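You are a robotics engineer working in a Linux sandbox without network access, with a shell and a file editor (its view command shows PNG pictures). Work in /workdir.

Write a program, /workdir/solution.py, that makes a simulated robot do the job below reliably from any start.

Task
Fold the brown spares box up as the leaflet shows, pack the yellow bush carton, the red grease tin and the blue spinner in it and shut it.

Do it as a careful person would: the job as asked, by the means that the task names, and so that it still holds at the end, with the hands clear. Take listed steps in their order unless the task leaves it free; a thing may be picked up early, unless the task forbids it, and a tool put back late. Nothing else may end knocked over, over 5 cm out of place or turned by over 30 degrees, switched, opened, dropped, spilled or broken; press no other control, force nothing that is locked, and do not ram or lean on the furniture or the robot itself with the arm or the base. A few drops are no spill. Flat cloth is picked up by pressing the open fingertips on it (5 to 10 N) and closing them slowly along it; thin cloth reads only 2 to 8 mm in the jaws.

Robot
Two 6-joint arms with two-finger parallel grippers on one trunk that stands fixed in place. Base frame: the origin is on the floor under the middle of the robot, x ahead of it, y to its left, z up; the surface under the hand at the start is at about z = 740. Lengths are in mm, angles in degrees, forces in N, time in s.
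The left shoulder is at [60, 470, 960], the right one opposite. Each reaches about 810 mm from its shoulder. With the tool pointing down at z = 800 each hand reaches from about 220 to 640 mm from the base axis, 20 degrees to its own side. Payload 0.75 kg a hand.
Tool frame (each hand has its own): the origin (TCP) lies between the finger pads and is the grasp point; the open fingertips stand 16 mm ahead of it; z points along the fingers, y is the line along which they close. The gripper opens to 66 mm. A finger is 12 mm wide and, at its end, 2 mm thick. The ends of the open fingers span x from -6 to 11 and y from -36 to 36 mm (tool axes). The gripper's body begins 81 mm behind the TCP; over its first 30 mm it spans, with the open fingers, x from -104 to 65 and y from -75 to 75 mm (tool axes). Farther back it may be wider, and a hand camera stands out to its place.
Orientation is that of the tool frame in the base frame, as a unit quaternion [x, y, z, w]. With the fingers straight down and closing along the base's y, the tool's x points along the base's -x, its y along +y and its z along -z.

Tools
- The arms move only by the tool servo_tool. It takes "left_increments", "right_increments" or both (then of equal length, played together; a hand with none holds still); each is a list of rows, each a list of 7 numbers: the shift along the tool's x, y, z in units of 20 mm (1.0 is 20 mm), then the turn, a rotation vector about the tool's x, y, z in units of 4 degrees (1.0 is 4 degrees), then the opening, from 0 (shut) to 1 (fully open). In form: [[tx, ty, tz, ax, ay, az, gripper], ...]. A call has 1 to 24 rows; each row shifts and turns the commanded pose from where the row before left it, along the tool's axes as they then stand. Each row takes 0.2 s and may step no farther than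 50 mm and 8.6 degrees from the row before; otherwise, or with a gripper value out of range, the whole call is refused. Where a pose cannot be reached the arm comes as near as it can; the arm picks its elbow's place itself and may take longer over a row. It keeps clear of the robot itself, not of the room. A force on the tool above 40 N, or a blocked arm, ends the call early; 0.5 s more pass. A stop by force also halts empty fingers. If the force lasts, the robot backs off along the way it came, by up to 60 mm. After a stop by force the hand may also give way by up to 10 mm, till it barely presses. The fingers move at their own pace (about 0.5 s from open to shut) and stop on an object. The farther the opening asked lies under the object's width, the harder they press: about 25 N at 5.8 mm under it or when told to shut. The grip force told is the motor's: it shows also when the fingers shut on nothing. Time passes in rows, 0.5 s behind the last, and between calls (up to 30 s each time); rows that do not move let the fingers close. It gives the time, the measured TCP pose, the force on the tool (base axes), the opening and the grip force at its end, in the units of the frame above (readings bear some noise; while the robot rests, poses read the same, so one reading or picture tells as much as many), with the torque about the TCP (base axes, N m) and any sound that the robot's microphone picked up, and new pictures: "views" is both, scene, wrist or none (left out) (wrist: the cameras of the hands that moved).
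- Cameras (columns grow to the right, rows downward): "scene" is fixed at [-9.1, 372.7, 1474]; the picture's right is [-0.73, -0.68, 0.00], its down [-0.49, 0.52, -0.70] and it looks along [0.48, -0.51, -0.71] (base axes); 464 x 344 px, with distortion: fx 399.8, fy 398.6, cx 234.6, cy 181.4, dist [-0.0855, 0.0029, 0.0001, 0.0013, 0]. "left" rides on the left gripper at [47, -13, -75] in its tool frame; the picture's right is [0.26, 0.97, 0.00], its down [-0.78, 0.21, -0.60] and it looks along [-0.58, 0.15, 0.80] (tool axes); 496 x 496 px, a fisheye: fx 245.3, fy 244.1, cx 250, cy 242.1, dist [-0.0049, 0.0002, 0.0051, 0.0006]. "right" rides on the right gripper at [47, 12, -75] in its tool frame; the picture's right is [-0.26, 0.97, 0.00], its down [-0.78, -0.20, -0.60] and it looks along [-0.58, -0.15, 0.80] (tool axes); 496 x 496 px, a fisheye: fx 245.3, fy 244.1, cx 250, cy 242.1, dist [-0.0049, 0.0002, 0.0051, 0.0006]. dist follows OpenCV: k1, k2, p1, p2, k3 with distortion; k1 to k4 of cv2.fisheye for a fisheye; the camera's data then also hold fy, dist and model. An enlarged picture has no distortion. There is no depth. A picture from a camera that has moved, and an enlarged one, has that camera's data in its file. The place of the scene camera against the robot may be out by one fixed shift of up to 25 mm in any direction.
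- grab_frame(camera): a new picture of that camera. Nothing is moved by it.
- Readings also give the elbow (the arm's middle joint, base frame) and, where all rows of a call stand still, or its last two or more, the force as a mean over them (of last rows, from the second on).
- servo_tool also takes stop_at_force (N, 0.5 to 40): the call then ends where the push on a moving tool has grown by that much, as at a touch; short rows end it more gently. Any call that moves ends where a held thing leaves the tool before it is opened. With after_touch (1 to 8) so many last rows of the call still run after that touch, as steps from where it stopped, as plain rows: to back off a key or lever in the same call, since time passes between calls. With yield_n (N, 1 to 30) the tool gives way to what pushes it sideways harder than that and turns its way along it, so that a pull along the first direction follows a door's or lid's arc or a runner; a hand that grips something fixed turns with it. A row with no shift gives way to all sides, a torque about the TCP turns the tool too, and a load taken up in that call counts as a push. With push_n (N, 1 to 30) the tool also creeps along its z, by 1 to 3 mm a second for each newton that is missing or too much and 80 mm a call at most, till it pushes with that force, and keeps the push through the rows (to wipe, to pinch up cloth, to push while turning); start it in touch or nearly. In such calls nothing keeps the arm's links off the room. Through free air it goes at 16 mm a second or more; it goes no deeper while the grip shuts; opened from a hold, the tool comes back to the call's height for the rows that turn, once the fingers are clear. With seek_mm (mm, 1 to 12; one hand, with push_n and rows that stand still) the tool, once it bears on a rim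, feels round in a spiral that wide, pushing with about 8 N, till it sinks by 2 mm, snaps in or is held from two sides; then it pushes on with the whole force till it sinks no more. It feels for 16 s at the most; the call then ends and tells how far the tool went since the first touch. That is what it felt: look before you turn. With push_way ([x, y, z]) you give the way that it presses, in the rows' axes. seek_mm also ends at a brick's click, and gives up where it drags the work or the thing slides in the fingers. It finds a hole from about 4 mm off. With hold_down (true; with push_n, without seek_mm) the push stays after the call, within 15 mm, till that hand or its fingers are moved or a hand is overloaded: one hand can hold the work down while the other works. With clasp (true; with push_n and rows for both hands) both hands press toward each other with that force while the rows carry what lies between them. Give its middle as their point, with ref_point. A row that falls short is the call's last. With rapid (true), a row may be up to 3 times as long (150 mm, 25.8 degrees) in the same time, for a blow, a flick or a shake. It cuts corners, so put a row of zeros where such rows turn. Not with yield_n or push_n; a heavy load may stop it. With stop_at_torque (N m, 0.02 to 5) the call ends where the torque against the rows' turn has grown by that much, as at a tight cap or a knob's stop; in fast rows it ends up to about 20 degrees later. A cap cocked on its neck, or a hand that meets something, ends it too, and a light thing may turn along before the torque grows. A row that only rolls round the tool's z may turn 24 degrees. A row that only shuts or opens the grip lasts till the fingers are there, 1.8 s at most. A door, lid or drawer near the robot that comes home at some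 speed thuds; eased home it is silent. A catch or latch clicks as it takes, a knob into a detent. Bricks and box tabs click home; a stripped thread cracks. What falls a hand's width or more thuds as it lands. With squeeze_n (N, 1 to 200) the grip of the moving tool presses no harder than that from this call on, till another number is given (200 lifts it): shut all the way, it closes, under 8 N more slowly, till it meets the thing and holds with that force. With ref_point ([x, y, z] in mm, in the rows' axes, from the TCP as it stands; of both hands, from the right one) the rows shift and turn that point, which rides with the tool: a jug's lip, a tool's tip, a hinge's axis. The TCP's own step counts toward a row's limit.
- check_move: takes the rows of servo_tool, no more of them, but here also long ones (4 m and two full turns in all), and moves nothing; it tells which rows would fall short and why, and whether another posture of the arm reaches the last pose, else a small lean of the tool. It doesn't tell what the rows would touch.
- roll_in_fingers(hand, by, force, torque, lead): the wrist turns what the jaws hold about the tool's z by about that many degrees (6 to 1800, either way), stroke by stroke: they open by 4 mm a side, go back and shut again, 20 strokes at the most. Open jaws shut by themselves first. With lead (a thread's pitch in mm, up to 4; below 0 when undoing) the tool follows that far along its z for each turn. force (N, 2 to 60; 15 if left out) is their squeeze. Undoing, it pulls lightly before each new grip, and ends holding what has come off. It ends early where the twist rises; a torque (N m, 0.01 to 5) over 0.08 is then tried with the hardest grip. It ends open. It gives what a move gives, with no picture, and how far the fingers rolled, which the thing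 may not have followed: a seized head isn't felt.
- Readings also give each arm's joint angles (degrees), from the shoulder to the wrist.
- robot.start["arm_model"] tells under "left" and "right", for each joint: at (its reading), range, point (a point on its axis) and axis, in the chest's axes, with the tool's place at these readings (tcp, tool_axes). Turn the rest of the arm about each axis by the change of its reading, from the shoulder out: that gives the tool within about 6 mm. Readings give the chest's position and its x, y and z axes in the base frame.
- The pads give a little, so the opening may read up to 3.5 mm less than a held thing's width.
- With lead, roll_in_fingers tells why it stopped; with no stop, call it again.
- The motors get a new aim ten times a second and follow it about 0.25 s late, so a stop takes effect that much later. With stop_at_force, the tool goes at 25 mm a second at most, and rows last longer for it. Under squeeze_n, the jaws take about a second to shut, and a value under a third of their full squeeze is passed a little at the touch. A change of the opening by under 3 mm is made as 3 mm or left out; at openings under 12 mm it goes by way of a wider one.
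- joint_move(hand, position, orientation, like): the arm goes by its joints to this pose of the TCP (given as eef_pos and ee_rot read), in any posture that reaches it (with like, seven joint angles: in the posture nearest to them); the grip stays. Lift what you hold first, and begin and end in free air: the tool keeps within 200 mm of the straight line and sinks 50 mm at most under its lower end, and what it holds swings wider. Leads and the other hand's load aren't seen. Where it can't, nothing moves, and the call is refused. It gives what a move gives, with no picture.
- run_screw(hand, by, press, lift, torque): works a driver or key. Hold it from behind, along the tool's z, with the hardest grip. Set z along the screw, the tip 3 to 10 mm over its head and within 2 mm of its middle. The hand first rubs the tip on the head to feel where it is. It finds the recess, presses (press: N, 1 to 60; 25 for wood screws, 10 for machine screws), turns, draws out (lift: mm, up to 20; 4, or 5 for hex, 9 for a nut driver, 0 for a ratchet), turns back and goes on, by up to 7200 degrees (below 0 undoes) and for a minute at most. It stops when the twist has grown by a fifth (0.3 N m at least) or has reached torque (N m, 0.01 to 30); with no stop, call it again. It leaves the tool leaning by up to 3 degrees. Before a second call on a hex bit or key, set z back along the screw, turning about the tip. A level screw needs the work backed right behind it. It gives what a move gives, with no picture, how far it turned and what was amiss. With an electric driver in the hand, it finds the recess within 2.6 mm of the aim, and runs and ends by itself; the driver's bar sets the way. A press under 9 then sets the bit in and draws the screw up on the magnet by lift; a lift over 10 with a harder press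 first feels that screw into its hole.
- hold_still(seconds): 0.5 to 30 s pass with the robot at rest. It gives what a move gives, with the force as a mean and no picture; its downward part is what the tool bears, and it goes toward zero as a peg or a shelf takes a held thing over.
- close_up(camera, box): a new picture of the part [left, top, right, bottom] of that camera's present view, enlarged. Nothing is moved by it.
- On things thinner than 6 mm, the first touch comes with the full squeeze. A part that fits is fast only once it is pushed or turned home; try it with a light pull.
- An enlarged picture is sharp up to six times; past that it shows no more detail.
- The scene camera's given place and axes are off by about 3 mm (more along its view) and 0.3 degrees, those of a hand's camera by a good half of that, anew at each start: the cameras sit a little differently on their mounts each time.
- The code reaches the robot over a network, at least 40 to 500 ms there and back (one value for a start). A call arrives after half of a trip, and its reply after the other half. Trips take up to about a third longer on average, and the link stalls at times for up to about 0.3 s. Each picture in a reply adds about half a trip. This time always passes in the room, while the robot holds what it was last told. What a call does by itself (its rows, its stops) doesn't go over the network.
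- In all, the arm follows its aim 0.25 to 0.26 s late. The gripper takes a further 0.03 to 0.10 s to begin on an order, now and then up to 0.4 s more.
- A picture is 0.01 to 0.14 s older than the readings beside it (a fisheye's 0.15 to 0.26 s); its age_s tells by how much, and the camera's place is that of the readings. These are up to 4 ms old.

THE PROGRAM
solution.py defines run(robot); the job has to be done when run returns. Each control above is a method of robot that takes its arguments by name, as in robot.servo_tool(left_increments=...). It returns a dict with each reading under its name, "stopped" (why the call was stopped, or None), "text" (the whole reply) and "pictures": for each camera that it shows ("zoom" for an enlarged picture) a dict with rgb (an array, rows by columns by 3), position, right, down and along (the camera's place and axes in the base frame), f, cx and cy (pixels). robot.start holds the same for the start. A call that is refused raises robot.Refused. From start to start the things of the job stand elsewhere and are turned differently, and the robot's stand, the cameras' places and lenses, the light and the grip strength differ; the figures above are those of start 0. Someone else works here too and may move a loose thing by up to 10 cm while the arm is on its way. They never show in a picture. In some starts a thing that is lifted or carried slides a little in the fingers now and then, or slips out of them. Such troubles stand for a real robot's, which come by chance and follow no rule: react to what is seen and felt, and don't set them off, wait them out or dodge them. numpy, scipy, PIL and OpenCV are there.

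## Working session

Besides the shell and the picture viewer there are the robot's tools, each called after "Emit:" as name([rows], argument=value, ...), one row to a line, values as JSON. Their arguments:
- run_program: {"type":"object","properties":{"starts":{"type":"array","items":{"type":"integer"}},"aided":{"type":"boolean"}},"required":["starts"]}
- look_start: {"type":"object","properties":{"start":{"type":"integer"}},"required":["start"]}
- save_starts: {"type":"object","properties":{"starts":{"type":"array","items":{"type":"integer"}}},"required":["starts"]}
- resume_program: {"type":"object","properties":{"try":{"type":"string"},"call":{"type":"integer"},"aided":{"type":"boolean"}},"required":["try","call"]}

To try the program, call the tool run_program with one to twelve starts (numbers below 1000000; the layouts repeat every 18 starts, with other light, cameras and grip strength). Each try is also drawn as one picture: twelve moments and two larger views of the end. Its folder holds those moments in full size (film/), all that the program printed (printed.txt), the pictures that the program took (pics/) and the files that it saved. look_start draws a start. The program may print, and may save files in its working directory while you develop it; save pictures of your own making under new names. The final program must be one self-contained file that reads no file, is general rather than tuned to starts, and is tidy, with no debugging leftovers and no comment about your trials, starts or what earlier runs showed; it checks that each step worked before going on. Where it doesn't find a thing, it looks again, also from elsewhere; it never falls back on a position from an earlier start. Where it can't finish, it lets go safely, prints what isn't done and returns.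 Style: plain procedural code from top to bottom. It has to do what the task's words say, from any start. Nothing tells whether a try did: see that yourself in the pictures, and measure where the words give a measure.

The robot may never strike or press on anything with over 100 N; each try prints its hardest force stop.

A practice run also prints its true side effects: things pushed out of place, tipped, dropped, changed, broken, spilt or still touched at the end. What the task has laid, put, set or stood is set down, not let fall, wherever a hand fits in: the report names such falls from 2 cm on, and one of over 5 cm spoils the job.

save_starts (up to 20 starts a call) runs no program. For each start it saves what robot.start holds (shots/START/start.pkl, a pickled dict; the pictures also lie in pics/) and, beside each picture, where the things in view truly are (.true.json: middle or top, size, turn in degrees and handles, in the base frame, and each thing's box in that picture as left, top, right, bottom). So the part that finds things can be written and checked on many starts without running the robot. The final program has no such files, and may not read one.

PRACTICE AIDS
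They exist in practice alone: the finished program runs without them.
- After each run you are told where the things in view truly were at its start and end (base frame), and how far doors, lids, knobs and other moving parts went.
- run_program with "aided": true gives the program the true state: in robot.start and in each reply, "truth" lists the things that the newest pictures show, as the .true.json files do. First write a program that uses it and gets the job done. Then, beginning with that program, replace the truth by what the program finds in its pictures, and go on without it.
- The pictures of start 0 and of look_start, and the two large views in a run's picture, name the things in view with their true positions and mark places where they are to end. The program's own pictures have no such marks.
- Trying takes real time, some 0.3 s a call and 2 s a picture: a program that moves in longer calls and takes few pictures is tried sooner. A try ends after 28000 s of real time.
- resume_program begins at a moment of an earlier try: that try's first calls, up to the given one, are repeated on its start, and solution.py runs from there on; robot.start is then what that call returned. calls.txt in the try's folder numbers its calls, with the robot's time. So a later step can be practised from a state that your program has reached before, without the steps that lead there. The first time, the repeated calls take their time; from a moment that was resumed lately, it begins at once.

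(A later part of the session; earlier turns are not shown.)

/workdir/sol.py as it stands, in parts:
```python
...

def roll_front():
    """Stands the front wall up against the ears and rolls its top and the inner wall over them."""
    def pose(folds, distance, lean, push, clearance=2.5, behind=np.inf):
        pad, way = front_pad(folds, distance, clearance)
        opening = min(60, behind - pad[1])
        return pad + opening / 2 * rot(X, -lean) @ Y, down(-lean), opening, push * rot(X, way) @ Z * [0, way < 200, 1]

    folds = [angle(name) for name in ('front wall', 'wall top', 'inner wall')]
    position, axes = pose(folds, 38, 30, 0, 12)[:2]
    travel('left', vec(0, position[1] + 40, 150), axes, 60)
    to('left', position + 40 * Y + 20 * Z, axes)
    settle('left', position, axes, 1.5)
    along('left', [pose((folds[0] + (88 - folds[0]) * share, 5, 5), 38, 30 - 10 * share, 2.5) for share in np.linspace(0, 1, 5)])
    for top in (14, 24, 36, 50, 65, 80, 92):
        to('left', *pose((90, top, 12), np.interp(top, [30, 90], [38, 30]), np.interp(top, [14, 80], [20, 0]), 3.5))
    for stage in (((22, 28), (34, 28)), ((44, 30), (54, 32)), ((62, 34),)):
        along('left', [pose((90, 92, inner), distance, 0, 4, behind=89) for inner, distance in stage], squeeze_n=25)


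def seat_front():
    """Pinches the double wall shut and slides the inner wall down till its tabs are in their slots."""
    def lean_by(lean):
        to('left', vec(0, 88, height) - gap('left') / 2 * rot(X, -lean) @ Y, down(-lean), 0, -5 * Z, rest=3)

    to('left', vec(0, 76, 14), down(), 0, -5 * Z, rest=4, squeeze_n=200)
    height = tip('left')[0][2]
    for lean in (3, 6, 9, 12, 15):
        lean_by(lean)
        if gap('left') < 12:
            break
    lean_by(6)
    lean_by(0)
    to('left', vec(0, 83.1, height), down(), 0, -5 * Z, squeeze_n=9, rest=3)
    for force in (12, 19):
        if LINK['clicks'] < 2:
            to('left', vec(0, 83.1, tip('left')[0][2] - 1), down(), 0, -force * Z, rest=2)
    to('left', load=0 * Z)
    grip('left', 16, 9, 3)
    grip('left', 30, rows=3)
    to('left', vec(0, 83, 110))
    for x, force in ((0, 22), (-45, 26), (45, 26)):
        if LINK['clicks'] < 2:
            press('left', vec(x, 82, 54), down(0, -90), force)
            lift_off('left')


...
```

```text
truly, at the end (base frame, mm): brown spares box middle [384.0, -5.0, 749.0], turned 176.0 degrees; yellow bush carton middle [355.0, 19.0, 761.0], turned 86.0 degrees; brown spares box inside top [383.0, -6.0, 751.0], turned 176.0 degrees; red grease tin middle [356.0, -39.0, 761.0], turned 42.0 degrees; blue spinner middle [411.0, -13.0, 761.0], turned -80.0 degrees; red plug middle [493.0, 333.0, 746.0], turned 90.0 degrees; purple plug middle [493.0, 291.0, 746.0], turned 90.0 degrees; white plug middle [493.0, 375.0, 746.0], turned 90.0 degrees; brown spares box wall top middle [389.0, 79.0, 801.0], turned to 80.1 degrees (shut 90.0, open 0.0); brown spares box right front ear middle [336.0, 82.0, 775.0], turned to 89.6 degrees (shut 90.0, open 0.0); brown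 spares box front wall middle [389.0, 82.0, 775.0], turned to 89.5 degrees (shut 90.0, open 0.0); brown spares box lid flap middle [388.0, 71.0, 785.0], turned to 90.7 degrees (shut 90.0, open 0.0); brown spares box inner wall middle [389.0, 75.0, 776.0], turned to 99.0 degrees (shut 90.0, open 0.0); black work board middle [411.0, -184.0, 744.0], turned -91.0 degrees; red lead middle [612.0, 333.0, 743.0]; purple lead middle [612.0, 290.0, 743.0]
truly, parts that move: brown spares box right side turns from 90 (shut) to 0 (open) degrees: -0 at the start, -0 to 143.3 on the way, 89.1 at the end; brown spares box right front ear turns from 90 (shut) to 0 (open) degrees: -0 at the start, -19.8 to 148.6 on the way, 89.6 at the end; brown spares box front wall turns from 90 (shut) to 0 (open) degrees: -0 at the start, -0 to 91.7 on the way, 89.5 at the end; brown spares box wall top turns from 90 (shut) to 0 (open) degrees: -0 at the start, -0 to 96.3 on the way, 80.1 at the end; brown spares box right back ear turns from 90 (shut) to 0 (open) degrees: 0 at the start, -19.8 to 149.3 on the way, 89.5 at the end; brown spares box back wall turns from 90 (shut) to 0 (open) degrees: -0 at the start, -1.7 to 89.2 on the way, 89.2 at the end; brown spares box inner wall turns from 90 (shut) to 0 (open) degrees: 0 at the start, 0 to 107.2 on the way, 99 at the end; brown spares box left side turns from 90 (shut) to 0 (open) degrees: -0 at the start, -0 to 140.1 on the way, 90.1 at the end
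While folding the sides: the near side does not stand.
The box is folded, packed and shut.

start 8: the program ran to its end; ended at 1521 s after 810 calls; force stops 0; side effects: none; picture: runs/093_start8/film.png
truly, at the start (base frame, mm): brown spares box middle [432.0, -125.0, 749.0], turned -177.0 degrees; yellow bush carton middle [617.0, 204.0, 758.0], turned -54.0 degrees; brown spares box inside top [432.0, -126.0, 751.0], turned -177.0 degrees; red grease tin middle [352.0, 255.0, 755.0], turned -31.0 degrees; blue spinner middle [336.0, 170.0, 758.0], turned -18.0 degrees; brown spares box right side middle [325.0, -131.0, 749.0], turned to -0.0 degrees (shut 90.0, open 0.0); brown spares box right front ear middle [319.0, -18.0, 749.0], turned to -0.0 degrees (shut 90.0, open 0.0); purple plug middle [543.0, 341.0, 746.0], turned 90.0 degrees; brown spares box front wall middle [426.0, -12.0, 749.0], turned to -0.0 degrees (shut 90.0, open 0.0); red plug middle [543.0, 383.0, 746.0], turned 90.0 degrees; brown spares box wall top middle [424.0, 16.0, 749.0], turned to 0.0 degrees (shut 90.0, open 0.0); white plug middle [543.0, 425.0, 746.0], turned 90.0 degrees; brown spares box inner wall middle [423.0, 45.0, 749.0], turned to 0.0 degrees (shut 90.0, open 0.0); black work board middle [455.0, -150.0, 744.0], turned -91.0 degrees; brown spares box right back ear middle [332.0, -242.0, 749.0], turned to 0.0 degrees (shut 90.0, open 0.0); brown spares box back wall middle [439.0, -237.0, 749.0], turned to -0.0 degrees (shut 90.0, open 0.0)
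truly, at the end (base frame, mm): brown spares box middle [381.0, -7.0, 749.0], turned 175.0 degrees; yellow bush carton middle [356.0, 15.0, 761.0], turned 84.0 degrees; brown spares box inside top [381.0, -9.0, 751.0], turned 175.0 degrees; red grease tin middle [351.0, -41.0, 761.0], turned -38.0 degrees; blue spinner middle [408.0, -12.0, 761.0], turned -21.0 degrees; brown spares box wall top middle [389.0, 76.0, 801.0], turned to 80.3 degrees (shut 90.0, open 0.0); brown spares box right front ear middle [336.0, 80.0, 775.0], turned to 89.6 degrees (shut 90.0, open 0.0); purple plug middle [543.0, 341.0, 746.0], turned 90.0 degrees; brown spares box front wall middle [389.0, 79.0, 775.0], turned to 89.5 degrees (shut 90.0, open 0.0); brown spares box lid flap middle [388.0, 68.0, 784.0], turned to 88.8 degrees (shut 90.0, open 0.0); brown spares box inner wall middle [388.0, 72.0, 776.0], turned to 98.7 degrees (shut 90.0, open 0.0); brown spares box right lid wing middle [305.0, -4.0, 783.0], turned to 93.3 degrees (shut 90.0, open 0.0); brown spares box back wall middle [373.0, -95.0, 775.0], turned to 87.6 degrees (shut 90.0, open 0.0); brown spares box right side middle [300.0, 0.0, 775.0], turned to 89.1 degrees (shut 90.0, open 0.0); brown spares box lid middle [381.0, -14.0, 803.0], turned to 90.7 degrees (shut 90.0, open 0.0); brown spares box right back ear middle [321.0, -86.0, 775.0], turned to 89.8 degrees (shut 90.0, open 0.0)
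truly, parts that move: brown spares box right side turns from 90 (shut) to 0 (open) degrees: -0 at the start, -0 to 147.5 on the way, 89.1 at the end; brown spares box right front ear turns from 90 (shut) to 0 (open) degrees: -0 at the start, -31.1 to 149.5 on the way, 89.6 at the end; brown spares box front wall turns from 90 (shut) to 0 (open) degrees: -0 at the start, -0 to 90.6 on the way, 89.5 at the end; brown spares box wall top turns from 90 (shut) to 0 (open) degrees: 0 at the start, 0 to 97.4 on the way, 80.3 at the end; brown spares box inner wall turns from 90 (shut) to 0 (open) degrees: 0 at the start, 0 to 105.7 on the way, 98.7 at the end; brown spares box right back ear turns from 90 (shut) to 0 (open) degrees: 0 at the start, -31.1 to 149 on the way, 89.8 at the end; brown spares box back wall turns from 90 (shut) to 0 (open) degrees: -0 at the start, -1.7 to 87.8 on the way, 87.6 at the end; brown spares box left side turns from 90 (shut) to 0 (open) degrees: -0 at the start, -0 to 145 on the way, 91 at the end
The box is folded, packed and shut.

start 9: the program ran to its end; ended at 1025 s after 587 calls; force stops 2, the hardest at 40 N; side effects: spares box is still touched; spares box inner is still touched; picture: runs/093_start9/film.png
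truly, at the start (base frame, mm): brown spares box middle [445.0, -80.0, 749.0], turned -179.0 degrees; yellow bush carton middle [550.0, 176.0, 758.0], turned -97.0 degrees; brown spares box inside top [445.0, -81.0, 751.0], turned -179.0 degrees; red grease tin middle [492.0, 177.0, 758.0], turned -4.0 degrees; blue spinner middle [298.0, 150.0, 758.0], turned -31.0 degrees; brown spares box right side middle [337.0, -81.0, 749.0], turned to -0.0 degrees (shut 90.0, open 0.0); brown spares box right front ear middle [336.0, 31.0, 749.0], turned to -0.0 degrees (shut 90.0, open 0.0); brown spares box right back ear middle [339.0, -193.0, 749.0], turned to 0.0 degrees (shut 90.0, open 0.0); brown spares box inner wall middle [442.0, 90.0, 749.0], turned to 0.0 degrees (shut 90.0, open 0.0); brown spares box front wall middle [443.0, 33.0, 749.0], turned to -0.0 degrees (shut 90.0, open 0.0); brown spares box wall top middle [442.0, 61.0, 749.0], turned to -0.0 degrees (shut 90.0, open 0.0); black work board middle [445.0, -126.0, 744.0], turned -89.0 degrees; brown spares box back wall middle [446.0, -192.0, 749.0], turned to -0.0 degrees (shut 90.0, open 0.0); purple plug middle [543.0, 341.0, 746.0], turned 90.0 degrees; brown spares box left front ear middle [550.0, 34.0, 749.0], turned to -0.0 degrees (shut 90.0, open 0.0); brown spares box right lid wing middle [351.0, -304.0, 749.0], turned to 0.0 degrees (shut 90.0, open 0.0)
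truly, at the end (base frame, mm): brown spares box middle [379.0, -12.0, 749.0], turned 178.0 degrees; yellow bush carton middle [322.0, 428.0, 750.0], turned -90.0 degrees; brown spares box inside top [379.0, -14.0, 751.0], turned 178.0 degrees; red grease tin middle [320.0, 347.0, 750.0], turned -64.0 degrees; blue spinner middle [321.0, 504.0, 750.0], turned 149.0 degrees; brown spares box inner wall middle [383.0, 84.0, 796.0], turned to 41.7 degrees (shut 90.0, open 0.0); brown spares box wall top middle [384.0, 110.0, 787.0], turned to 80.6 degrees (shut 90.0, open 0.0); brown spares box front wall middle [383.0, 94.0, 767.0], turned to 42.0 degrees (shut 90.0, open 0.0); brown spares box left front ear middle [438.0, 56.0, 775.0], turned to 116.9 degrees (shut 90.0, open 0.0); brown spares box right front ear middle [326.0, 60.0, 775.0], turned to 116.9 degrees (shut 90.0, open 0.0); brown spares box back wall middle [375.0, -124.0, 749.0], turned to 0.0 degrees (shut 90.0, open 0.0); brown spares box left side middle [461.0, -15.0, 775.0], turned to 89.1 degrees (shut 90.0, open 0.0); brown spares box right side middle [298.0, -9.0, 775.0], turned to 89.3 degrees (shut 90.0, open 0.0); black work board middle [445.0, -125.0, 744.0], turned -89.0 degrees; brown spares box left back ear middle [461.0, -127.0, 775.0], turned to -7.2 degrees (shut 90.0, open 0.0); brown spares box right back ear middle [288.0, -120.0, 775.0], turned to -12.0 degrees (shut 90.0, open 0.0)
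truly, parts that move: brown spares box right side turns from 90 (shut) to 0 (open) degrees: -0 at the start, -0 to 145.8 on the way, 89.3 at the end; brown spares box right front ear turns from 90 (shut) to 0 (open) degrees: -0 at the start, -26.9 to 148.6 on the way, 116.9 at the end; brown spares box right back ear turns from 90 (shut) to 0 (open) degrees: 0 at the start, -26.8 to 0 on the way, -12 at the end; brown spares box inner wall turns from 90 (shut) to 0 (open) degrees: 0 at the start, 0 to 97.9 on the way, 41.7 at the end; brown spares box front wall turns from 90 (shut) to 0 (open) degrees: -0 at the start, -0 to 90.6 on the way, 42 at the end; brown spares box wall top turns from 90 (shut) to 0 (open) degrees: -0 at the start, -0 to 97.8 on the way, 80.6 at the end; brown spares box back wall turns from 90 (shut) to 0 (open) degrees: -0 at the start, -0.8 to 1.2 on the way, 0 at the end; brown spares box left front ear turns from 90 (shut) to 0 (open) degrees: -0 at the start, -19.9 to 149.1 on the way, 116.9 at the end
While folding the front wall: the tabs of the inner wall did not click into their slots.
While folding the front wall: a hand met something in its way.
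While folding the front wall: a hand met something in its way.

start 10: the program ran to its end; ended at 1010 s after 593 calls; force stops 2, the hardest at 51 N; side effects: spares box is still touched; spares box inner is still touched; picture: runs/093_start10/film.png
truly, at the start (base frame, mm): brown spares box middle [352.0, -103.0, 749.0], turned 180.0 degrees; yellow bush carton middle [511.0, 118.0, 758.0], turned 90.0 degrees; brown spares box inside top [352.0, -105.0, 751.0], turned 180.0 degrees; red grease tin middle [347.0, 226.0, 758.0], turned 41.0 degrees; blue spinner middle [492.0, 247.0, 756.0], turned 11.0 degrees; brown spares box inner wall middle [352.0, 66.0, 749.0], turned to 0.0 degrees (shut 90.0, open 0.0); brown spares box right side middle [245.0, -103.0, 749.0], turned to -0.0 degrees (shut 90.0, open 0.0); purple plug middle [443.0, 341.0, 746.0], turned 90.0 degrees; brown spares box right front ear middle [245.0, 9.0, 749.0], turned to -0.0 degrees (shut 90.0, open 0.0); brown spares box wall top middle [352.0, 38.0, 749.0], turned to -0.0 degrees (shut 90.0, open 0.0); brown spares box front wall middle [352.0, 9.0, 749.0], turned to -0.0 degrees (shut 90.0, open 0.0); black work board middle [352.0, -150.0, 744.0], turned -90.0 degrees; red plug middle [443.0, 383.0, 746.0], turned 90.0 degrees; brown spares box right back ear middle [245.0, -215.0, 749.0], turned to 0.0 degrees (shut 90.0, open 0.0); brown spares box left front ear middle [459.0, 9.0, 749.0], turned to -0.0 degrees (shut 90.0, open 0.0); brown spares box back wall middle [352.0, -216.0, 749.0], turned to -0.0 degrees (shut 90.0, open 0.0)
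truly, at the end (base frame, mm): brown spares box middle [368.0, -11.0, 749.0], turned 177.0 degrees; yellow bush carton middle [323.0, 505.0, 750.0], turned 89.0 degrees; brown spares box inside top [367.0, -13.0, 751.0], turned 177.0 degrees; red grease tin middle [325.0, 427.0, 750.0], turned 41.0 degrees; blue spinner middle [325.0, 339.0, 750.0], turned 10.0 degrees; brown spares box inner wall middle [372.0, 82.0, 798.0], turned to 32.6 degrees (shut 90.0, open 0.0); brown spares box wall top middle [373.0, 108.0, 789.0], turned to 85.9 degrees (shut 90.0, open 0.0); brown spares box front wall middle [372.0, 93.0, 768.0], turned to 46.4 degrees (shut 90.0, open 0.0); brown spares box left front ear middle [425.0, 66.0, 776.0], turned to 97.4 degrees (shut 90.0, open 0.0); brown spares box right front ear middle [318.0, 71.0, 776.0], turned to 96.2 degrees (shut 90.0, open 0.0); brown spares box back wall middle [363.0, -123.0, 749.0], turned to 0.0 degrees (shut 90.0, open 0.0); brown spares box left side middle [450.0, -15.0, 775.0], turned to 87.6 degrees (shut 90.0, open 0.0); brown spares box right side middle [285.0, -8.0, 775.0], turned to 88.4 degrees (shut 90.0, open 0.0); black work board middle [351.0, -150.0, 744.0], turned -90.0 degrees; brown spares box left back ear middle [445.0, -127.0, 775.0], turned to -0.8 degrees (shut 90.0, open 0.0); brown spares box right back ear middle [274.0, -118.0, 775.0], turned to -12.8 degrees (shut 90.0, open 0.0)
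truly, parts that move: brown spares box inner wall turns from 90 (shut) to 0 (open) degrees: 0 at the start, 0 to 109.2 on the way, 32.6 at the end; brown spares box right side turns from 90 (shut) to 0 (open) degrees: -0 at the start, -0 to 146.7 on the way, 88.4 at the end; brown spares box right front ear turns from 90 (shut) to 0 (open) degrees: -0 at the start, -27.9 to 148.6 on the way, 96.2 at the end; brown spares box wall top turns from 90 (shut) to 0 (open) degrees: -0 at the start, -0 to 97.4 on the way, 85.9 at the end; brown spares box front wall turns from 90 (shut) to 0 (open) degrees: -0 at the start, -0 to 90.8 on the way, 46.4 at the end; brown spares box right back ear turns from 90 (shut) to 0 (open) degrees: 0 at the start, -27.9 to 0 on the way, -12.8 at the end; brown spares box left front ear turns from 90 (shut) to 0 (open) degrees: -0 at the start, -10.2 to 147.4 on the way, 97.4 at the end; brown spares box back wall turns from 90 (shut) to 0 (open) degrees: -0 at the start, -0.4 to 1.1 on the way, 0 at the end
While folding the front wall: the tabs of the inner wall did not click into their slots.
While folding the front wall: a hand met something in its way.
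While folding the front wall: a hand met something in its way.

start 11: the program ran to its end; ended at 1660 s after 788 calls; force stops 0; side effects: none; picture: runs/093_start11/film.png
truly, at the start (base frame, mm): brown spares box middle [402.0, -103.0, 749.0], turned -180.0 degrees; yellow bush carton middle [435.0, 186.0, 758.0], turned -17.0 degrees; brown spares box inside top [402.0, -105.0, 751.0], turned -180.0 degrees; red grease tin middle [329.0, 254.0, 755.0], turned -84.0 degrees; blue spinner middle [360.0, 171.0, 758.0], turned -111.0 degrees; brown spares box right side middle [295.0, -103.0, 749.0], turned to -0.0 degrees (shut 90.0, open 0.0); black work board middle [402.0, -150.0, 744.0], turned -90.0 degrees; brown spares box right front ear middle [295.0, 9.0, 749.0], turned to -0.0 degrees (shut 90.0, open 0.0); brown spares box front wall middle [402.0, 9.0, 749.0], turned to -0.0 degrees (shut 90.0, open 0.0); brown spares box right back ear middle [295.0, -215.0, 749.0], turned to 0.0 degrees (shut 90.0, open 0.0); brown spares box back wall middle [402.0, -216.0, 749.0], turned to -0.0 degrees (shut 90.0, open 0.0); brown spares box wall top middle [402.0, 38.0, 749.0], turned to 0.0 degrees (shut 90.0, open 0.0); brown spares box left side middle [509.0, -103.0, 749.0], turned to -0.0 degrees (shut 90.0, open 0.0); brown spares box inner wall middle [402.0, 66.0, 749.0], turned to 0.0 degrees (shut 90.0, open 0.0); brown spares box left front ear middle [509.0, 9.0, 749.0], turned to -0.0 degrees (shut 90.0, open 0.0); purple plug middle [493.0, 341.0, 746.0], turned 90.0 degrees
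truly, at the end (base frame, mm): brown spares box middle [389.0, -3.0, 749.0], turned 179.0 degrees; yellow bush carton middle [363.0, 19.0, 761.0], turned -91.0 degrees; brown spares box inside top [389.0, -4.0, 751.0], turned 179.0 degrees; red grease tin middle [362.0, -39.0, 761.0], turned -84.0 degrees; blue spinner middle [414.0, -9.0, 761.0], turned -112.0 degrees; purple plug middle [493.0, 341.0, 746.0], turned 90.0 degrees; white plug middle [493.0, 425.0, 746.0], turned 90.0 degrees; brown spares box wall top middle [391.0, 81.0, 801.0], turned to 80.3 degrees (shut 90.0, open 0.0); brown spares box right front ear middle [339.0, 82.0, 775.0], turned to 89.6 degrees (shut 90.0, open 0.0); brown spares box front wall middle [391.0, 84.0, 775.0], turned to 89.5 degrees (shut 90.0, open 0.0); brown spares box lid flap middle [391.0, 73.0, 783.0], turned to 88.5 degrees (shut 90.0, open 0.0); brown spares box inner wall middle [391.0, 77.0, 776.0], turned to 98.7 degrees (shut 90.0, open 0.0); black work board middle [402.0, -149.0, 744.0], turned -90.0 degrees; purple lead middle [612.0, 340.0, 743.0]; red lead middle [612.0, 383.0, 743.0]; brown spares box right lid wing middle [313.0, -4.0, 782.0], turned to 92.9 degrees (shut 90.0, open 0.0)
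truly, parts that move: brown spares box right side turns from 90 (shut) to 0 (open) degrees: -0 at the start, -0 to 148.6 on the way, 89.1 at the end; brown spares box right front ear turns from 90 (shut) to 0 (open) degrees: -0 at the start, -36.2 to 148.8 on the way, 89.6 at the end; brown spares box front wall turns from 90 (shut) to 0 (open) degrees: -0 at the start, -0 to 90.9 on the way, 89.5 at the end; brown spares box right back ear turns from 90 (shut) to 0 (open) degrees: 0 at the start, -36.1 to 148.3 on the way, 89.4 at the end; brown spares box back wall turns from 90 (shut) to 0 (open) degrees: -0 at the start, -1.7 to 87.7 on the way, 87.7 at the end; brown spares box wall top turns from 90 (shut) to 0 (open) degrees: 0 at the start, 0 to 97.4 on the way, 80.3 at the end; brown spares box left side turns from 90 (shut) to 0 (open) degrees: -0 at the start, -0 to 138.8 on the way, 90.8 at the end; brown spares box inner wall turns from 90 (shut) to 0 (open) degrees: 0 at the start, 0 to 107.3 on the way, 98.7 at the end
The box is folded, packed and shut.

start 13: the program ran to its end; ended at 1405 s after 845 calls; force stops 0; side effects: spares box lid is still touched; picture: runs/093_start13/film.png
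truly, at the start (base frame, mm): brown spares box middle [417.0, -46.0, 749.0], turned 179.0 degrees; yellow bush carton middle [491.0, 203.0, 758.0], turned 45.0 degrees; brown spares box inside top [417.0, -48.0, 751.0], turned 179.0 degrees; red grease tin middle [307.0, 148.0, 758.0], turned -29.0 degrees; blue spinner middle [351.0, 270.0, 758.0], turned -152.0 degrees; brown spares box inner wall middle [420.0, 124.0, 749.0], turned to 0.0 degrees (shut 90.0, open 0.0); brown spares box wall top middle [420.0, 95.0, 749.0], turned to -0.0 degrees (shut 90.0, open 0.0); brown spares box right side middle [310.0, -44.0, 749.0], turned to -0.0 degrees (shut 90.0, open 0.0); brown spares box right back ear middle [308.0, -155.0, 749.0], turned to 0.0 degrees (shut 90.0, open 0.0); brown spares box right front ear middle [312.0, 69.0, 749.0], turned to -0.0 degrees (shut 90.0, open 0.0); brown spares box front wall middle [419.0, 66.0, 749.0], turned to -0.0 degrees (shut 90.0, open 0.0); black work board middle [416.0, -93.0, 744.0], turned -91.0 degrees; purple plug middle [493.0, 391.0, 746.0], turned 90.0 degrees; brown spares box back wall middle [415.0, -158.0, 749.0], turned to -0.0 degrees (shut 90.0, open 0.0); brown spares box right lid wing middle [316.0, -266.0, 749.0], turned to 0.0 degrees (shut 90.0, open 0.0); brown spares box left front ear middle [526.0, 64.0, 749.0], turned to -0.0 degrees (shut 90.0, open 0.0)
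truly, at the end (base frame, mm): brown spares box middle [387.0, 24.0, 749.0], turned 175.0 degrees; yellow bush carton middle [364.0, 44.0, 761.0], turned -95.0 degrees; brown spares box inside top [387.0, 22.0, 751.0], turned 175.0 degrees; red grease tin middle [359.0, -15.0, 761.0], turned -37.0 degrees; blue spinner middle [413.0, 11.0, 761.0], turned -160.0 degrees; brown spares box lid middle [381.0, -44.0, 866.0], turned to 56.7 degrees (shut 90.0, open 0.0); brown spares box lid flap middle [385.0, 5.0, 955.0], turned to -6.5 degrees (shut 90.0, open 0.0); brown spares box right lid wing middle [306.0, -19.0, 859.0], turned to 92.2 degrees (shut 90.0, open 0.0); brown spares box back wall middle [378.0, -74.0, 772.0], turned to 63.4 degrees (shut 90.0, open 0.0); brown spares box right back ear middle [326.0, -55.0, 775.0], turned to 88.3 degrees (shut 90.0, open 0.0); brown spares box left back ear middle [432.0, -65.0, 775.0], turned to 88.3 degrees (shut 90.0, open 0.0); brown spares box right side middle [305.0, 31.0, 775.0], turned to 89.4 degrees (shut 90.0, open 0.0); black work board middle [413.0, -91.0, 744.0], turned -91.0 degrees; brown spares box left side middle [468.0, 16.0, 775.0], turned to 90.5 degrees (shut 90.0, open 0.0); brown spares box wall top middle [394.0, 107.0, 801.0], turned to 80.2 degrees (shut 90.0, open 0.0); brown spares box inner wall middle [394.0, 103.0, 776.0], turned to 98.9 degrees (shut 90.0, open 0.0)
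truly, parts that move: brown spares box inner wall turns from 90 (shut) to 0 (open) degrees: 0 at the start, 0 to 108.6 on the way, 98.9 at the end; brown spares box wall top turns from 90 (shut) to 0 (open) degrees: -0 at the start, -0 to 97.4 on the way, 80.2 at the end; brown spares box right side turns from 90 (shut) to 0 (open) degrees: -0 at the start, -0 to 143.8 on the way, 89.4 at the end; brown spares box right back ear turns from 90 (shut) to 0 (open) degrees: 0 at the start, -21.2 to 149.6 on the way, 88.3 at the end; brown spares box right front ear turns from 90 (shut) to 0 (open) degrees: -0 at the start, -21.2 to 147.8 on the way, 89.6 at the end; brown spares box front wall turns from 90 (shut) to 0 (open) degrees: -0 at the start, -0 to 92 on the way, 89.5 at the end; brown spares box back wall turns from 90 (shut) to 0 (open) degrees: -0 at the start, -1.7 to 90.5 on the way, 63.4 at the end; brown spares box right lid wing turns from 90 (shut) to 0 (open) degrees: 0 at the start, 0 to 156 on the way, 92.2 at the end
While folding the wings and the tuck flap: the fingers did not come down on the box.
While shutting the lid: the lid did not stay down.
While shutting the lid: the lid did not stay down.

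start 15: the program ran to its end; ended at 1626 s after 844 calls; force stops 0; side effects: none; picture: runs/093_start15/film.png
truly, at the start (base frame, mm): brown spares box middle [470.0, -138.0, 749.0], turned -180.0 degrees; yellow bush carton middle [329.0, 201.0, 758.0], turned 33.0 degrees; brown spares box inside top [470.0, -139.0, 751.0], turned -180.0 degrees; red grease tin middle [562.0, 153.0, 758.0], turned -78.0 degrees; blue spinner middle [383.0, 93.0, 758.0], turned 30.0 degrees; brown spares box right side middle [363.0, -138.0, 749.0], turned to -0.0 degrees (shut 90.0, open 0.0); brown spares box right front ear middle [362.0, -26.0, 749.0], turned to -0.0 degrees (shut 90.0, open 0.0); brown spares box front wall middle [469.0, -25.0, 749.0], turned to -0.0 degrees (shut 90.0, open 0.0); brown spares box right back ear middle [363.0, -250.0, 749.0], turned to 0.0 degrees (shut 90.0, open 0.0); black work board middle [470.0, -184.0, 744.0], turned -90.0 degrees; brown spares box wall top middle [469.0, 4.0, 749.0], turned to -0.0 degrees (shut 90.0, open 0.0); brown spares box inner wall middle [469.0, 32.0, 749.0], turned to 0.0 degrees (shut 90.0, open 0.0); brown spares box back wall middle [470.0, -250.0, 749.0], turned to -0.0 degrees (shut 90.0, open 0.0); brown spares box left side middle [577.0, -137.0, 749.0], turned to -0.0 degrees (shut 90.0, open 0.0); brown spares box left front ear middle [576.0, -25.0, 749.0], turned to -0.0 degrees (shut 90.0, open 0.0); brown spares box right lid wing middle [374.0, -361.0, 749.0], turned to 0.0 degrees (shut 90.0, open 0.0)
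truly, at the end (base frame, mm): brown spares box middle [376.0, -10.0, 749.0], turned 175.0 degrees; yellow bush carton middle [348.0, 10.0, 761.0], turned -95.0 degrees; brown spares box inside top [376.0, -12.0, 751.0], turned 175.0 degrees; red grease tin middle [347.0, -48.0, 761.0], turned -84.0 degrees; blue spinner middle [400.0, -15.0, 761.0], turned 26.0 degrees; brown spares box wall top middle [383.0, 73.0, 801.0], turned to 80.3 degrees (shut 90.0, open 0.0); red plug middle [543.0, 333.0, 746.0], turned 90.0 degrees; brown spares box right front ear middle [331.0, 78.0, 775.0], turned to 89.6 degrees (shut 90.0, open 0.0); purple plug middle [543.0, 291.0, 746.0], turned 90.0 degrees; white plug middle [543.0, 375.0, 746.0], turned 90.0 degrees; brown spares box front wall middle [384.0, 76.0, 775.0], turned to 89.5 degrees (shut 90.0, open 0.0); brown spares box lid flap middle [383.0, 65.0, 785.0], turned to 88.7 degrees (shut 90.0, open 0.0); brown spares box inner wall middle [383.0, 69.0, 776.0], turned to 98.8 degrees (shut 90.0, open 0.0); black work board middle [468.0, -183.0, 744.0], turned -90.0 degrees; brown spares box lid middle [375.0, -17.0, 803.0], turned to 90.6 degrees (shut 90.0, open 0.0); brown spares box right lid wing middle [300.0, -6.0, 784.0], turned to 92.4 degrees (shut 90.0, open 0.0)
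truly, parts that move: brown spares box right side turns from 90 (shut) to 0 (open) degrees: -0 at the start, -0 to 146.6 on the way, 89.1 at the end; brown spares box right front ear turns from 90 (shut) to 0 (open) degrees: -0 at the start, -27.9 to 148.7 on the way, 89.6 at the end; brown spares box front wall turns from 90 (shut) to 0 (open) degrees: -0 at the start, -0 to 91.2 on the way, 89.5 at the end; brown spares box right back ear turns from 90 (shut) to 0 (open) degrees: 0 at the start, -27.9 to 148.9 on the way, 89.6 at the end; brown spares box wall top turns from 90 (shut) to 0 (open) degrees: -0 at the start, -0 to 97.5 on the way, 80.3 at the end; brown spares box inner wall turns from 90 (shut) to 0 (open) degrees: 0 at the start, 0 to 107.7 on the way, 98.8 at the end; brown spares box back wall turns from 90 (shut) to 0 (open) degrees: -0 at the start, -1.7 to 87.4 on the way, 87.4 at the end; brown spares box left side turns from 90 (shut) to 0 (open) degrees: -0 at the start, -0 to 139 on the way, 89.8 at the end
The box is folded, packed and shut.
```

```bash
cd /workdir && for s in 9 10 8; do echo "--- $s"; grep -nE "roll_front|seat_front|click|TROUBLE|left the tool" runs/093_start$s/log.txt | cut -d: -f2- | sed -E 's/ +/ /g; s/roll_front/roll/; s/seat_front/seat/; s/press>touch_down/pr/' | grep -vE "travel|settle" | awk '/TROUBLE/{print; exit} {print}' | cut -c1-125 | tail -n +7 | head -32; done
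```

```text
--- 9
474 roll l [-1. 74. 64.] e [-1. -4.2 2.1] Fz 4 g 59.8 | box-0,1,-0 eFF=94 eNF=94 top=60
475 roll l [-1. 77. 55.] e [-1.1 -1.6 1.3] Fz 4 g 59.8 | box-0,1,-0 fw=85 eFF=91 eNF=89 top=80
476 roll l [-1. 79. 49.] e [-1.1 -1.4 2.4] Fz 8 g 60.2 | box-0,1,-0 fw=83 eFF=89 sF=89 sN=89 top=89
477 roll l [-1. 73. 39.] e [-1.4 0.6 2.3] Fz 9 g 34.0 | box-0,1,-0 fw=89 in=18 eFF=92 eNF=92 top=98
478 roll l [ 1. 74. 31.] e [ 0.6 -0.1 4.7] Fz 11 g 29.9 | box-0,1,-0 in=36
 >> 479 stopped in row 2 (left hand): the held thing left the tool; the commanded pose is now the measured one
480 roll l [ 0. 76. 22.] e [0.1 0.4 0.8] Fz 7 g 25.8 | box-0,1,-0 in=52
481 seat l [ 1. 78. 22.] e [0.8 2.4 7.7] Fz 26 g 19.9 | box-0,0,-0 in=62 eFF=90 eNF=90
482 seat>lean_by l [ 0. 80. 22.] e [ 0.4 1.6 -0. ] Fz 0 g 18.7 | box-0,0,-0 in=64 top=96
483 seat>lean_by l [ 0. 80. 23.] e [0.3 1.2 0. ] Fz -1 g 18.0 | box-0,1,-0 in=67 top=93
484 seat>lean_by l [ 0. 81. 23.] e [ 0.3 1.6 -0.1] Fz -1 g 16.7 | box-0,1,-0 in=77 top=87
485 seat>lean_by l [ 0. 82. 23.] e [0.3 1.8 0. ] Fz -1 g 14.8 | box-0,1,-0 in=87 top=80
486 seat>lean_by l [ 0. 82. 24.] e [0.5 1.1 0.1] Fz 0 g 13.9 | box-0,1,-0 in=96 top=75
487 seat>lean_by l [ 1. 82. 23.] e [0.7 1.3 0.4] Fz 10 g 12.9 | box-0,1,-0 
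488 seat>lean_by l [ 1. 82. 22.] e [0.6 0.5 0.6] Fz 10 g 13.1 | box-0,1,-0 in=98 top=73
489 seat l [ 1. 82. 22.] e [ 0.6 -0.8 0.6] Fz 6 g 13.4 | box-0,1,-0 
490 seat l [ 1. 82. 22.] e [ 0.6 -0.7 1. ] Fz 11 g 13.4 | box-0,1,-0 
491 seat l [ 1. 83. 22.] e [ 0.5 -0.4 0.8] Fz 17 g 13.4 | box-0,1,-0 
492 seat l [ 0. 83. 22.] e [-0.1 -0.1 0. ] Fz 0 g 13.3 | box-0,1,-0 
493 seat l [ 0. 82. 22.] e [-0. -1. 0.1] Fz 0 g 16.7 | box-0,1,-0 in=92 top=75
494 seat l [ 0. 81. 22.] e [-0.3 -1.5 0.2] Fz 1 g 29.9 | box-0,1,-0 in=82
495 seat l [ -1. 83. 110.] e [-0.7 -0.1 0.2] Fz -8 g 29.8 | box-0,1,-0 fw=52 in=57 eFF=88 sF=86 sN=87 top=56
498 seat>pr l [-0. 82. 79.] e [-0.1 0.1 0.4] Fz 4 g 0.0 | box-0,1,-0 
500 seat>pr l [-1. 82. 53.] e [-1.3 0.3 -1.3] Fz 10 g 0.0 | box-0,1,-0 in=64 eFF=89 sF=90 sN=90 top=57
501 seat>pr l [-1. 82. 52.] e [ 0.1 -0. -0.2] Fz 19 g 0.0 | box-0,1,-0 
502 seat>lift_off l [-2. 82. 53.] e [-0.3 0.2 0.5] Fz -2 g 0.0 | box-0,1,-0 
503 seat>lift_off l [ -2. 83. 132.] e [-0.3 0.6 -0.6] Fz -6 g 0.0 | box-0,1,-0 in=57 sF=86 sN=87 top=56
505 seat>pr l [-48. 83. 78.] e [-2.8 1.2 -1.4] Fz 3 g 0.0 | box-0,1,-0 
508 seat>pr l [-45. 84. 53.] e [-0.3 2.4 -0.7] Fz 8 g 0.0 | box-0,1,-0 fw=48 in=63 sF=90 sN=90 top=58
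509 seat>pr l [-46. 85. 52.] e [-0.2 0.3 -0.9] Fz 21 g 0.0 | box-0,1,-0 eNF=88
510 seat>lift_off l [-46. 85. 53.] e [-0.1 0.1 0.4] Fz -3 g 0.0 | box-0,1,-0 eFF=88
511 seat>lift_off l [-46. 86. 134.] e [-0.7 0.8 1.6] Fz -7 g 0.0 | box-0,1,-0 in=57 sF=86 sN=87 top=56
--- 10
480 roll l [-1. 74. 62.] e [-0.8 -3.8 -0. ] Fz 4 g 59.9 | box-1,-0,-0 eFF=98 top=62
481 roll l [-1. 77. 52.] e [-1. -1.7 -1.8] Fz 4 g 60.2 | box-1,-0,-0 fw=86 eFF=93 sF=88 eNF=92 sN=88 top=82
482 roll l [-1. 79. 44.] e [-0.9 -1.1 -2.1] Fz 8 g 60.2 | box-1,-0,-0 fw=84 in=16 eFF=89 sF=90 eNF=89 sN=90 top=92
483 roll l [-1. 72. 35.] e [-1.4 -0.3 -1.5] Fz 8 g 34.7 | box-1,0,-0 fw=88 in=28 top=96
484 roll l [ 1. 75. 26.] e [0.7 0.3 0.4] Fz 11 g 28.3 | box-1,-0,-0 in=46 top=97
485 roll l [ 1. 75. 22.] e [ 1.2 -0.4 0.8] Fz 8 g 25.8 | box-1,-0,-0 in=53
486 seat l [ 2. 77. 22.] e [1.7 1.5 7.7] Fz 24 g 19.6 | box-0,-0,-0 fw=90 in=64 top=95
487 seat>lean_by l [ 1. 79. 22.] e [ 1.2 0.9 -0. ] Fz -1 g 17.4 | box-0,-0,-0 in=74 top=89
488 seat>lean_by l [ 2. 80. 23.] e [1.6 1. 0.3] Fz -3 g 14.8 | box-0,-0,-0 in=87 top=80
489 seat>lean_by l [ 1. 82. 23.] e [1.1 0.8 0.2] Fz -2 g 12.0 | box-0,-0,-0 in=101 top=72
490 seat>lean_by l [ 1. 82. 23.] e [ 1.2 -0.5 0.1] Fz -1 g 11.5 | box-0,-0,-0 in=108 top=69
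491 seat>lean_by l [ 1. 82. 23.] e [ 1.3 -0. 0.5] Fz 10 g 9.8 | box-1,-0,-0 
492 seat>lean_by l [ 1. 83. 22.] e [ 1.4 -0.6 0.6] Fz 10 g 9.0 | box-1,-0,-0 sF=88
493 seat l [ 1. 83. 22.] e [ 1.5 -0.6 0.6] Fz 11 g 9.5 | box-1,-0,-0 
494 seat l [ 1. 83. 22.] e [ 1.4 -0.5 1. ] Fz 13 g 9.5 | box-1,-0,-0 
495 seat l [ 1. 83. 21.] e [ 1.3 -0.1 0. ] Fz 16 g 9.5 | box-1,-0,-0 in=109
496 seat l [ 1. 83. 21.] e [-0.1 0. 0.1] Fz -2 g 9.5 | box-1,-0,-0 
497 seat l [ 2. 82. 23.] e [ 0.7 -1. 1.6] Fz 0 g 16.5 | box-1,-0,-0 
498 seat l [ 2. 82. 23.] e [ 1. -1.2 2. ] Fz 0 g 30.5 | box-1,-0,-0 
499 seat l [ 0. 82. 110.] e [ 0.5 -1.2 0.2] Fz -6 g 30.5 | box-1,-0,-0 
501 seat>pr l [-1. 82. 77.] e [-1. -0.5 -2. ] Fz 4 g 0.0 | box-1,-0,-0 
505 seat>pr l [-1. 83. 54.] e [-0.8 1.2 0.3] Fz 12 g 0.0 | box-1,-1,-0 
506 seat>pr l [-1. 83. 54.] e [ 0. -0. -0.] Fz 21 g 0.0 | box-1,-1,-0 
507 seat>lift_off l [-0. 83. 56.] e [ 0.6 -0.6 1.5] Fz 0 g 0.0 | box-1,-1,-0 
508 seat>lift_off l [ -2. 84. 136.] e [-1.3 1. -0.1] Fz -6 g 0.0 | box-1,-1,-0 
510 seat>pr l [-48. 84. 77.] e [-3.2 1.5 -2.1] Fz 4 g 0.0 | box-1,-1,-0 
512 seat>pr l [-45. 82. 54.] e [-0.2 -0.2 0.3] Fz 14 g 0.0 | box-1,-1,-0 
513 seat>pr l [-45. 82. 54.] e [ 0.1 -0. -0.1] Fz 27 g 0.0 | box-1,-1,-0 
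514 seat>lift_off l [-45. 82. 54.] e [-0. -0. 0.2] Fz 2 g 0.0 | box-1,-1,-0 
515 seat>lift_off l [-47. 84. 133.] e [-2. 1.7 -1.1] Fz -7 g 0.0 | box-1,-1,-0 
517 seat>pr l [42. 82. 75.] e [-3.1 -0.2 -3.9] Fz 3 g 0.0 | box-1,-1,-0 
521 seat>pr l [44. 82. 54.] e [-0.6 0.3 0.4] Fz 9 g 0.0 | box-1,-1,-0 
--- 8
494 roll l [-0. 75. 61.] e [-0.4 -3.8 -1.2] Fz 4 g 60.1 | box-1,1,-0 eNF=93 top=65
495 roll l [-0. 75. 53.] e [-0.3 -3.1 -1.2] Fz 4 g 60.1 | box-1,1,-0 fw=88 sF=88 eNF=91 top=80
496 roll l [-1. 78. 43.] e [-0.5 -2.1 -2.8] Fz 6 g 60.5 | box-1,1,-0 eFF=89 sF=90 sN=90 top=94
497 roll l [-1. 72. 34.] e [-1.3 -0.6 -2.6] Fz 7 g 35.3 | box-1,1,-0 in=28 top=97
 >> 498 stopped in row 3 (left hand): the held thing left the tool; the commanded pose is now the measured one
499 roll l [ 1. 75. 27.] e [1.2 0.3 0.7] Fz -3 g 28.3 | box-1,1,-0 in=45
 >> 500 stopped in row 2 (left hand): the held thing left the tool; the commanded pose is now the measured one
501 roll l [ 1. 76. 23.] e [0.9 0.5 1. ] Fz 6 g 25.0 | box-1,1,-0 in=54
502 seat l [ 1. 77. 23.] e [1.4 1.4 8.7] Fz 22 g 18.9 | box-1,1,-0 fw=90 in=68 top=91
503 seat>lean_by l [ 1. 80. 23.] e [ 1.3 1. -0.2] Fz -3 g 16.4 | box-0,1,-0 fw=89 in=78 top=86
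504 seat>lean_by l [ 1. 81. 24.] e [ 1.1 0.9 -0.1] Fz -4 g 13.4 | box-0,1,-0 in=93 top=77
505 seat>lean_by l [ 1. 82. 24.] e [ 1.3 0.3 -0. ] Fz -1 g 11.3 | box-1,1,-0 in=103 top=71
506 seat>lean_by l [ 1. 82. 24.] e [ 1.1 -0.5 0.4] Fz 7 g 10.9 | box-1,1,-0 
507 seat>lean_by l [ 1. 83. 23.] e [ 1. 0.8 -0.1] Fz 7 g 8.4 | box-1,0,-0 in=106 top=74
508 seat l [ 1. 83. 23.] e [ 0.9 0.2 -0.1] Fz -2 g 8.8 | box-1,0,-0 
 >> 509 heard: click, click
509 seat l [ 1. 83. 22.] e [1.3 0.1 0.2] Fz 11 g 8.8 | box-1,0,-0 in=100 top=80
510 seat l [ 1. 83. 22.] e [-0.2 -0. 0. ] Fz -4 g 8.8 | box-1,0,-0 
511 seat l [ 2. 83. 22.] e [ 0.4 0. -0.1] Fz 0 g 16.0 | box-1,0,-0 
512 seat l [ 2. 83. 22.] e [ 0.8 0.2 -0.2] Fz 0 g 29.8 | box-1,0,-0 
513 seat l [ 0. 82. 110.] e [ 0.3 -0.8 -0.3] Fz -6 g 29.8 | box-1,0,-0 
```

```bash
cd /workdir && for d in runs/093_start{0,1,3,4,6,7,11,13,15} runs/092_start{2,12}; do echo -n "${d##*start}: "; grep -E "seat_front|click" $d/log.txt | grep -vE "press|lift_off" | awk '/click/{printf "CLICK "; next} {match($0,/ g [0-9.]+/); g=substr($0,RSTART+3,RLENGTH-3); i=""; t=""; if(match($0,/in=[0-9]+/)) i=substr($0,RSTART+3,RLENGTH-3); if(match($0,/top=[0-9]+/)) t=substr($0,RSTART+4,RLENGTH-4); printf "%s%s(%s/%s) ", ($2~/lean/?"L":""), g,t,i}' | sed 's#(/)##g' | cut -c1-210; echo; done | grep -v '^$'; echo; grep -E "^(## look|## TROUBLE|## LET|== step (8|9|10))|hold_by_front>press>touch_down l" runs/093_start13/log.txt | sed -n '/step 8/,/step 9/p' | sed -E 's/ +/ /g' | cut -c1-150;  grep -E "^(## look|## TROUBLE|## LET|== step (8|9|10))|hold_by_front>press>touch_down l" runs/093_start1/log.txt | sed -n '/step 8/,/step 9/p' | sed -E 's/ +/ /g' | cut -c1-150
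```

```text
0: 20.2(94/66) L17.2(85/79) L14.2(77/93) L11.5(70/105) L10.9 L8.4(74/) 8.8 8.8 CLICK 8.8(80/100) 8.8 15.9 29.8 29.8 
1: 19.0(96/63) L17.0(90/73) L15.2(82/84) L13.0(76/95) L12.0(70/104) L13.0(68/106) L10.2(70/) L8.5(76/) 8.8(/104) 9.0(80/100) CLICK 9.2 9.0 16.0 30.0 30.0 
3: 19.2(94/65) L16.6(86/78) L14.2(79/90) L11.6(71/103) L11.1 L8.5(73/107) CLICK 8.8(80/100) 8.8 15.9 29.9 29.9 
4: 19.1(94/65) L16.9(88/75) L14.9(81/86) L12.4(74/98) L11.2(70/108) L9.5 L8.5(76/104) 8.8 8.8(79/101) CLICK 9.4 9.0 15.8(/99) 29.9 29.9 
6: 18.9(/64) L17.4(91/70) L15.2(83/83) L13.3(76/94) L11.8(70/105) L10.5 L8.7(74/) 8.4 8.4 8.4 8.4(76/) 15.5(/103) 30.4 30.4 CLICK 
7: 20.7(/62) L18.2(90/73) L15.1(80/88) L12.6(73/100) L11.8(70/107) L10.1 L8.4(74/) 8.7 8.7(76/104) CLICK 9.0(80/100) 9.0 16.0 30.0 30.0 
11: 20.4(/62) L18.1(90/72) L15.5(82/85) L13.3(75/96) L11.7(70/107) L10.3 L9.9 8.7(73/) 8.7(77/103) CLICK 8.7(80/100) 8.7 15.7 29.7 29.7 
13: 19.6(95/64) L16.7(87/77) L13.3(76/94) L10.4(70/108) L9.5 L8.3(76/104) 8.8 CLICK 8.8(80/100) 8.8 16.0 29.9 29.9 
15: 19.3(96/63) L17.2(89/74) L15.2(81/85) L13.0(75/96) L11.5(70/107) L9.8 L8.3(74/) 8.8(76/104) CLICK 8.9(80/100) 8.9 15.8 29.9 29.9 
2: 19.2(92/68) L16.5(85/80) L13.5(76/94) L10.5(70/108) L9.7 L8.4(76/105) 8.9 CLICK 8.9(80/100) 8.9 15.9 30.0 30.0 
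12: 18.5(95/64) L16.6(90/72) L14.8(83/84) L12.6(75/95) L11.5(70/107) L9.6 L8.5(73/) 8.5 8.5 8.5 8.5 16.3(75/104) 30.3 30.3 CLICK 

== step 8 folding the wings and the tuck flap call 559 t 954.6 cpu 28
## look 583 r True 98 [370.6 -3.8] -5.2 err [-1.2 1. 0.1] top=83(80) in=96(99) bk=38 wF=94
## look 605 r True 97 [370. -3.4] -5.0 err [-0.7 1.2 0.3] top=83(80) in=96(99) bk=38 wN=94
609 hold_clear_of_lid>hold_by_front>press>touch_down l [-0. 86. 78.] e [-0.3 1.2 0. ] Fz 5 g 0.0 | box1,-1,-0 
612 hold_clear_of_lid>hold_by_front>press>touch_down l [-4. 89. 45.] e [-4. 3.6 -7.8] Fz 4 g 0.0 | box1,-1,-0 
613 hold_clear_of_lid>hold_by_front>press>touch_down l [-16. 100. 22.] e [-11.7 11.1 -23.4] Fz 5 g 0.0 | box1,-1,-0 
## TROUBLE 613 hold_clear_of_lid>hold_by_front>press the fingers did not come down on the box
## LET GO
## look 624 l True 98 [370.8 -5.5] -5.2 err [0. 0. 0.1] top=83(80) in=96(99)
## look 635 r True 98 [369.4 -4.1] -5.0 err [-1.4 1.1 0.2] top=83(80) in=96(99) bk=37
639 hold_clear_of_lid>hold_by_front>press>touch_down l [-1. 87. 79.] e [-0.6 1.6 1.4] Fz 4 g 0.0 | box2,-1,-0 
641 hold_clear_of_lid>hold_by_front>press>touch_down l [ 1. 85. 52.] e [ 1. -0.3 -1.1] Fz 10 g 0.0 | box2,-1,-0 
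642 hold_clear_of_lid>hold_by_front>press>touch_down l [ 1. 88. 51.] e [-0.2 3.1 -0.7] Fz 22 g 0.0 | box2,-1,-0 t3 
## look 657 r True 97 [365.3 -2.8] -4.4 err [-0.7 0.9 0.3] top=83(80) in=96(99) bk=39 tk=79
== step 9 packing the three things call 657 t 1142.9 cpu 32
== step 8 folding the wings and the tuck flap call 640 t 1249.8 cpu 39
## look 661 r True 95 95 [375.6 0.4] -2.0 err [-1.5 0.7 -0.3] top=83(80) in=96(99) bk=38 wF=96
## look 685 r True 97 [375.3 0.4] -2.1 err [-1.4 0.6 -0.2] top=83(80) in=96(99) bk=39 wN=95
689 hold_clear_of_lid>hold_by_front>press>touch_down l [ 1. 84. 78.] e [ 1.2 -0.5 0.3] Fz 4 g 0.0 | box1,-1,0 
694 hold_clear_of_lid>hold_by_front>press>touch_down l [-5. 90. 44.] e [-4.5 4.7 -8.5] Fz 4 g 0.0 | box1,-1,0 
695 hold_clear_of_lid>hold_by_front>press>touch_down l [-17. 102. 21.] e [-12.1 12.6 -23.8] Fz 4 g 0.0 | box1,-1,0 
## TROUBLE 695 hold_clear_of_lid>hold_by_front>press the fingers did not come down on the box
## LET GO
## look 706 l True 98 [376.4 -0.6] -2.1 err [-0.3 -0.4 -0.2] top=83(80) in=96(99)
## look 715 r True 94 95 [374.9 0.7] -2.1 err [-1.6 0.9 -0. ] top=83(80) in=96(99) bk=39
719 hold_clear_of_lid>hold_by_front>press>touch_down l [-1. 88. 77.] e [-0.8 2.6 -1.2] Fz 6 g 0.0 | box2,-1,0 
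721 hold_clear_of_lid>hold_by_front>press>touch_down l [-1. 87. 50.] e [-1.2 1.6 -2.6] Fz 7 g 0.0 | box2,-1,0 
722 hold_clear_of_lid>hold_by_front>press>touch_down l [-1. 87. 50.] e [ 0.1 0.3 -0.2] Fz 21 g 0.0 | box2,-1,0 
## look 739 r True 97 [374.1 0.2] -1.8 err [-1.8 1.3 -0.1] top=83(80) in=96(99) bk=39 tk=78
== step 9 packing the three things call 739 t 1467.2 cpu 45
```

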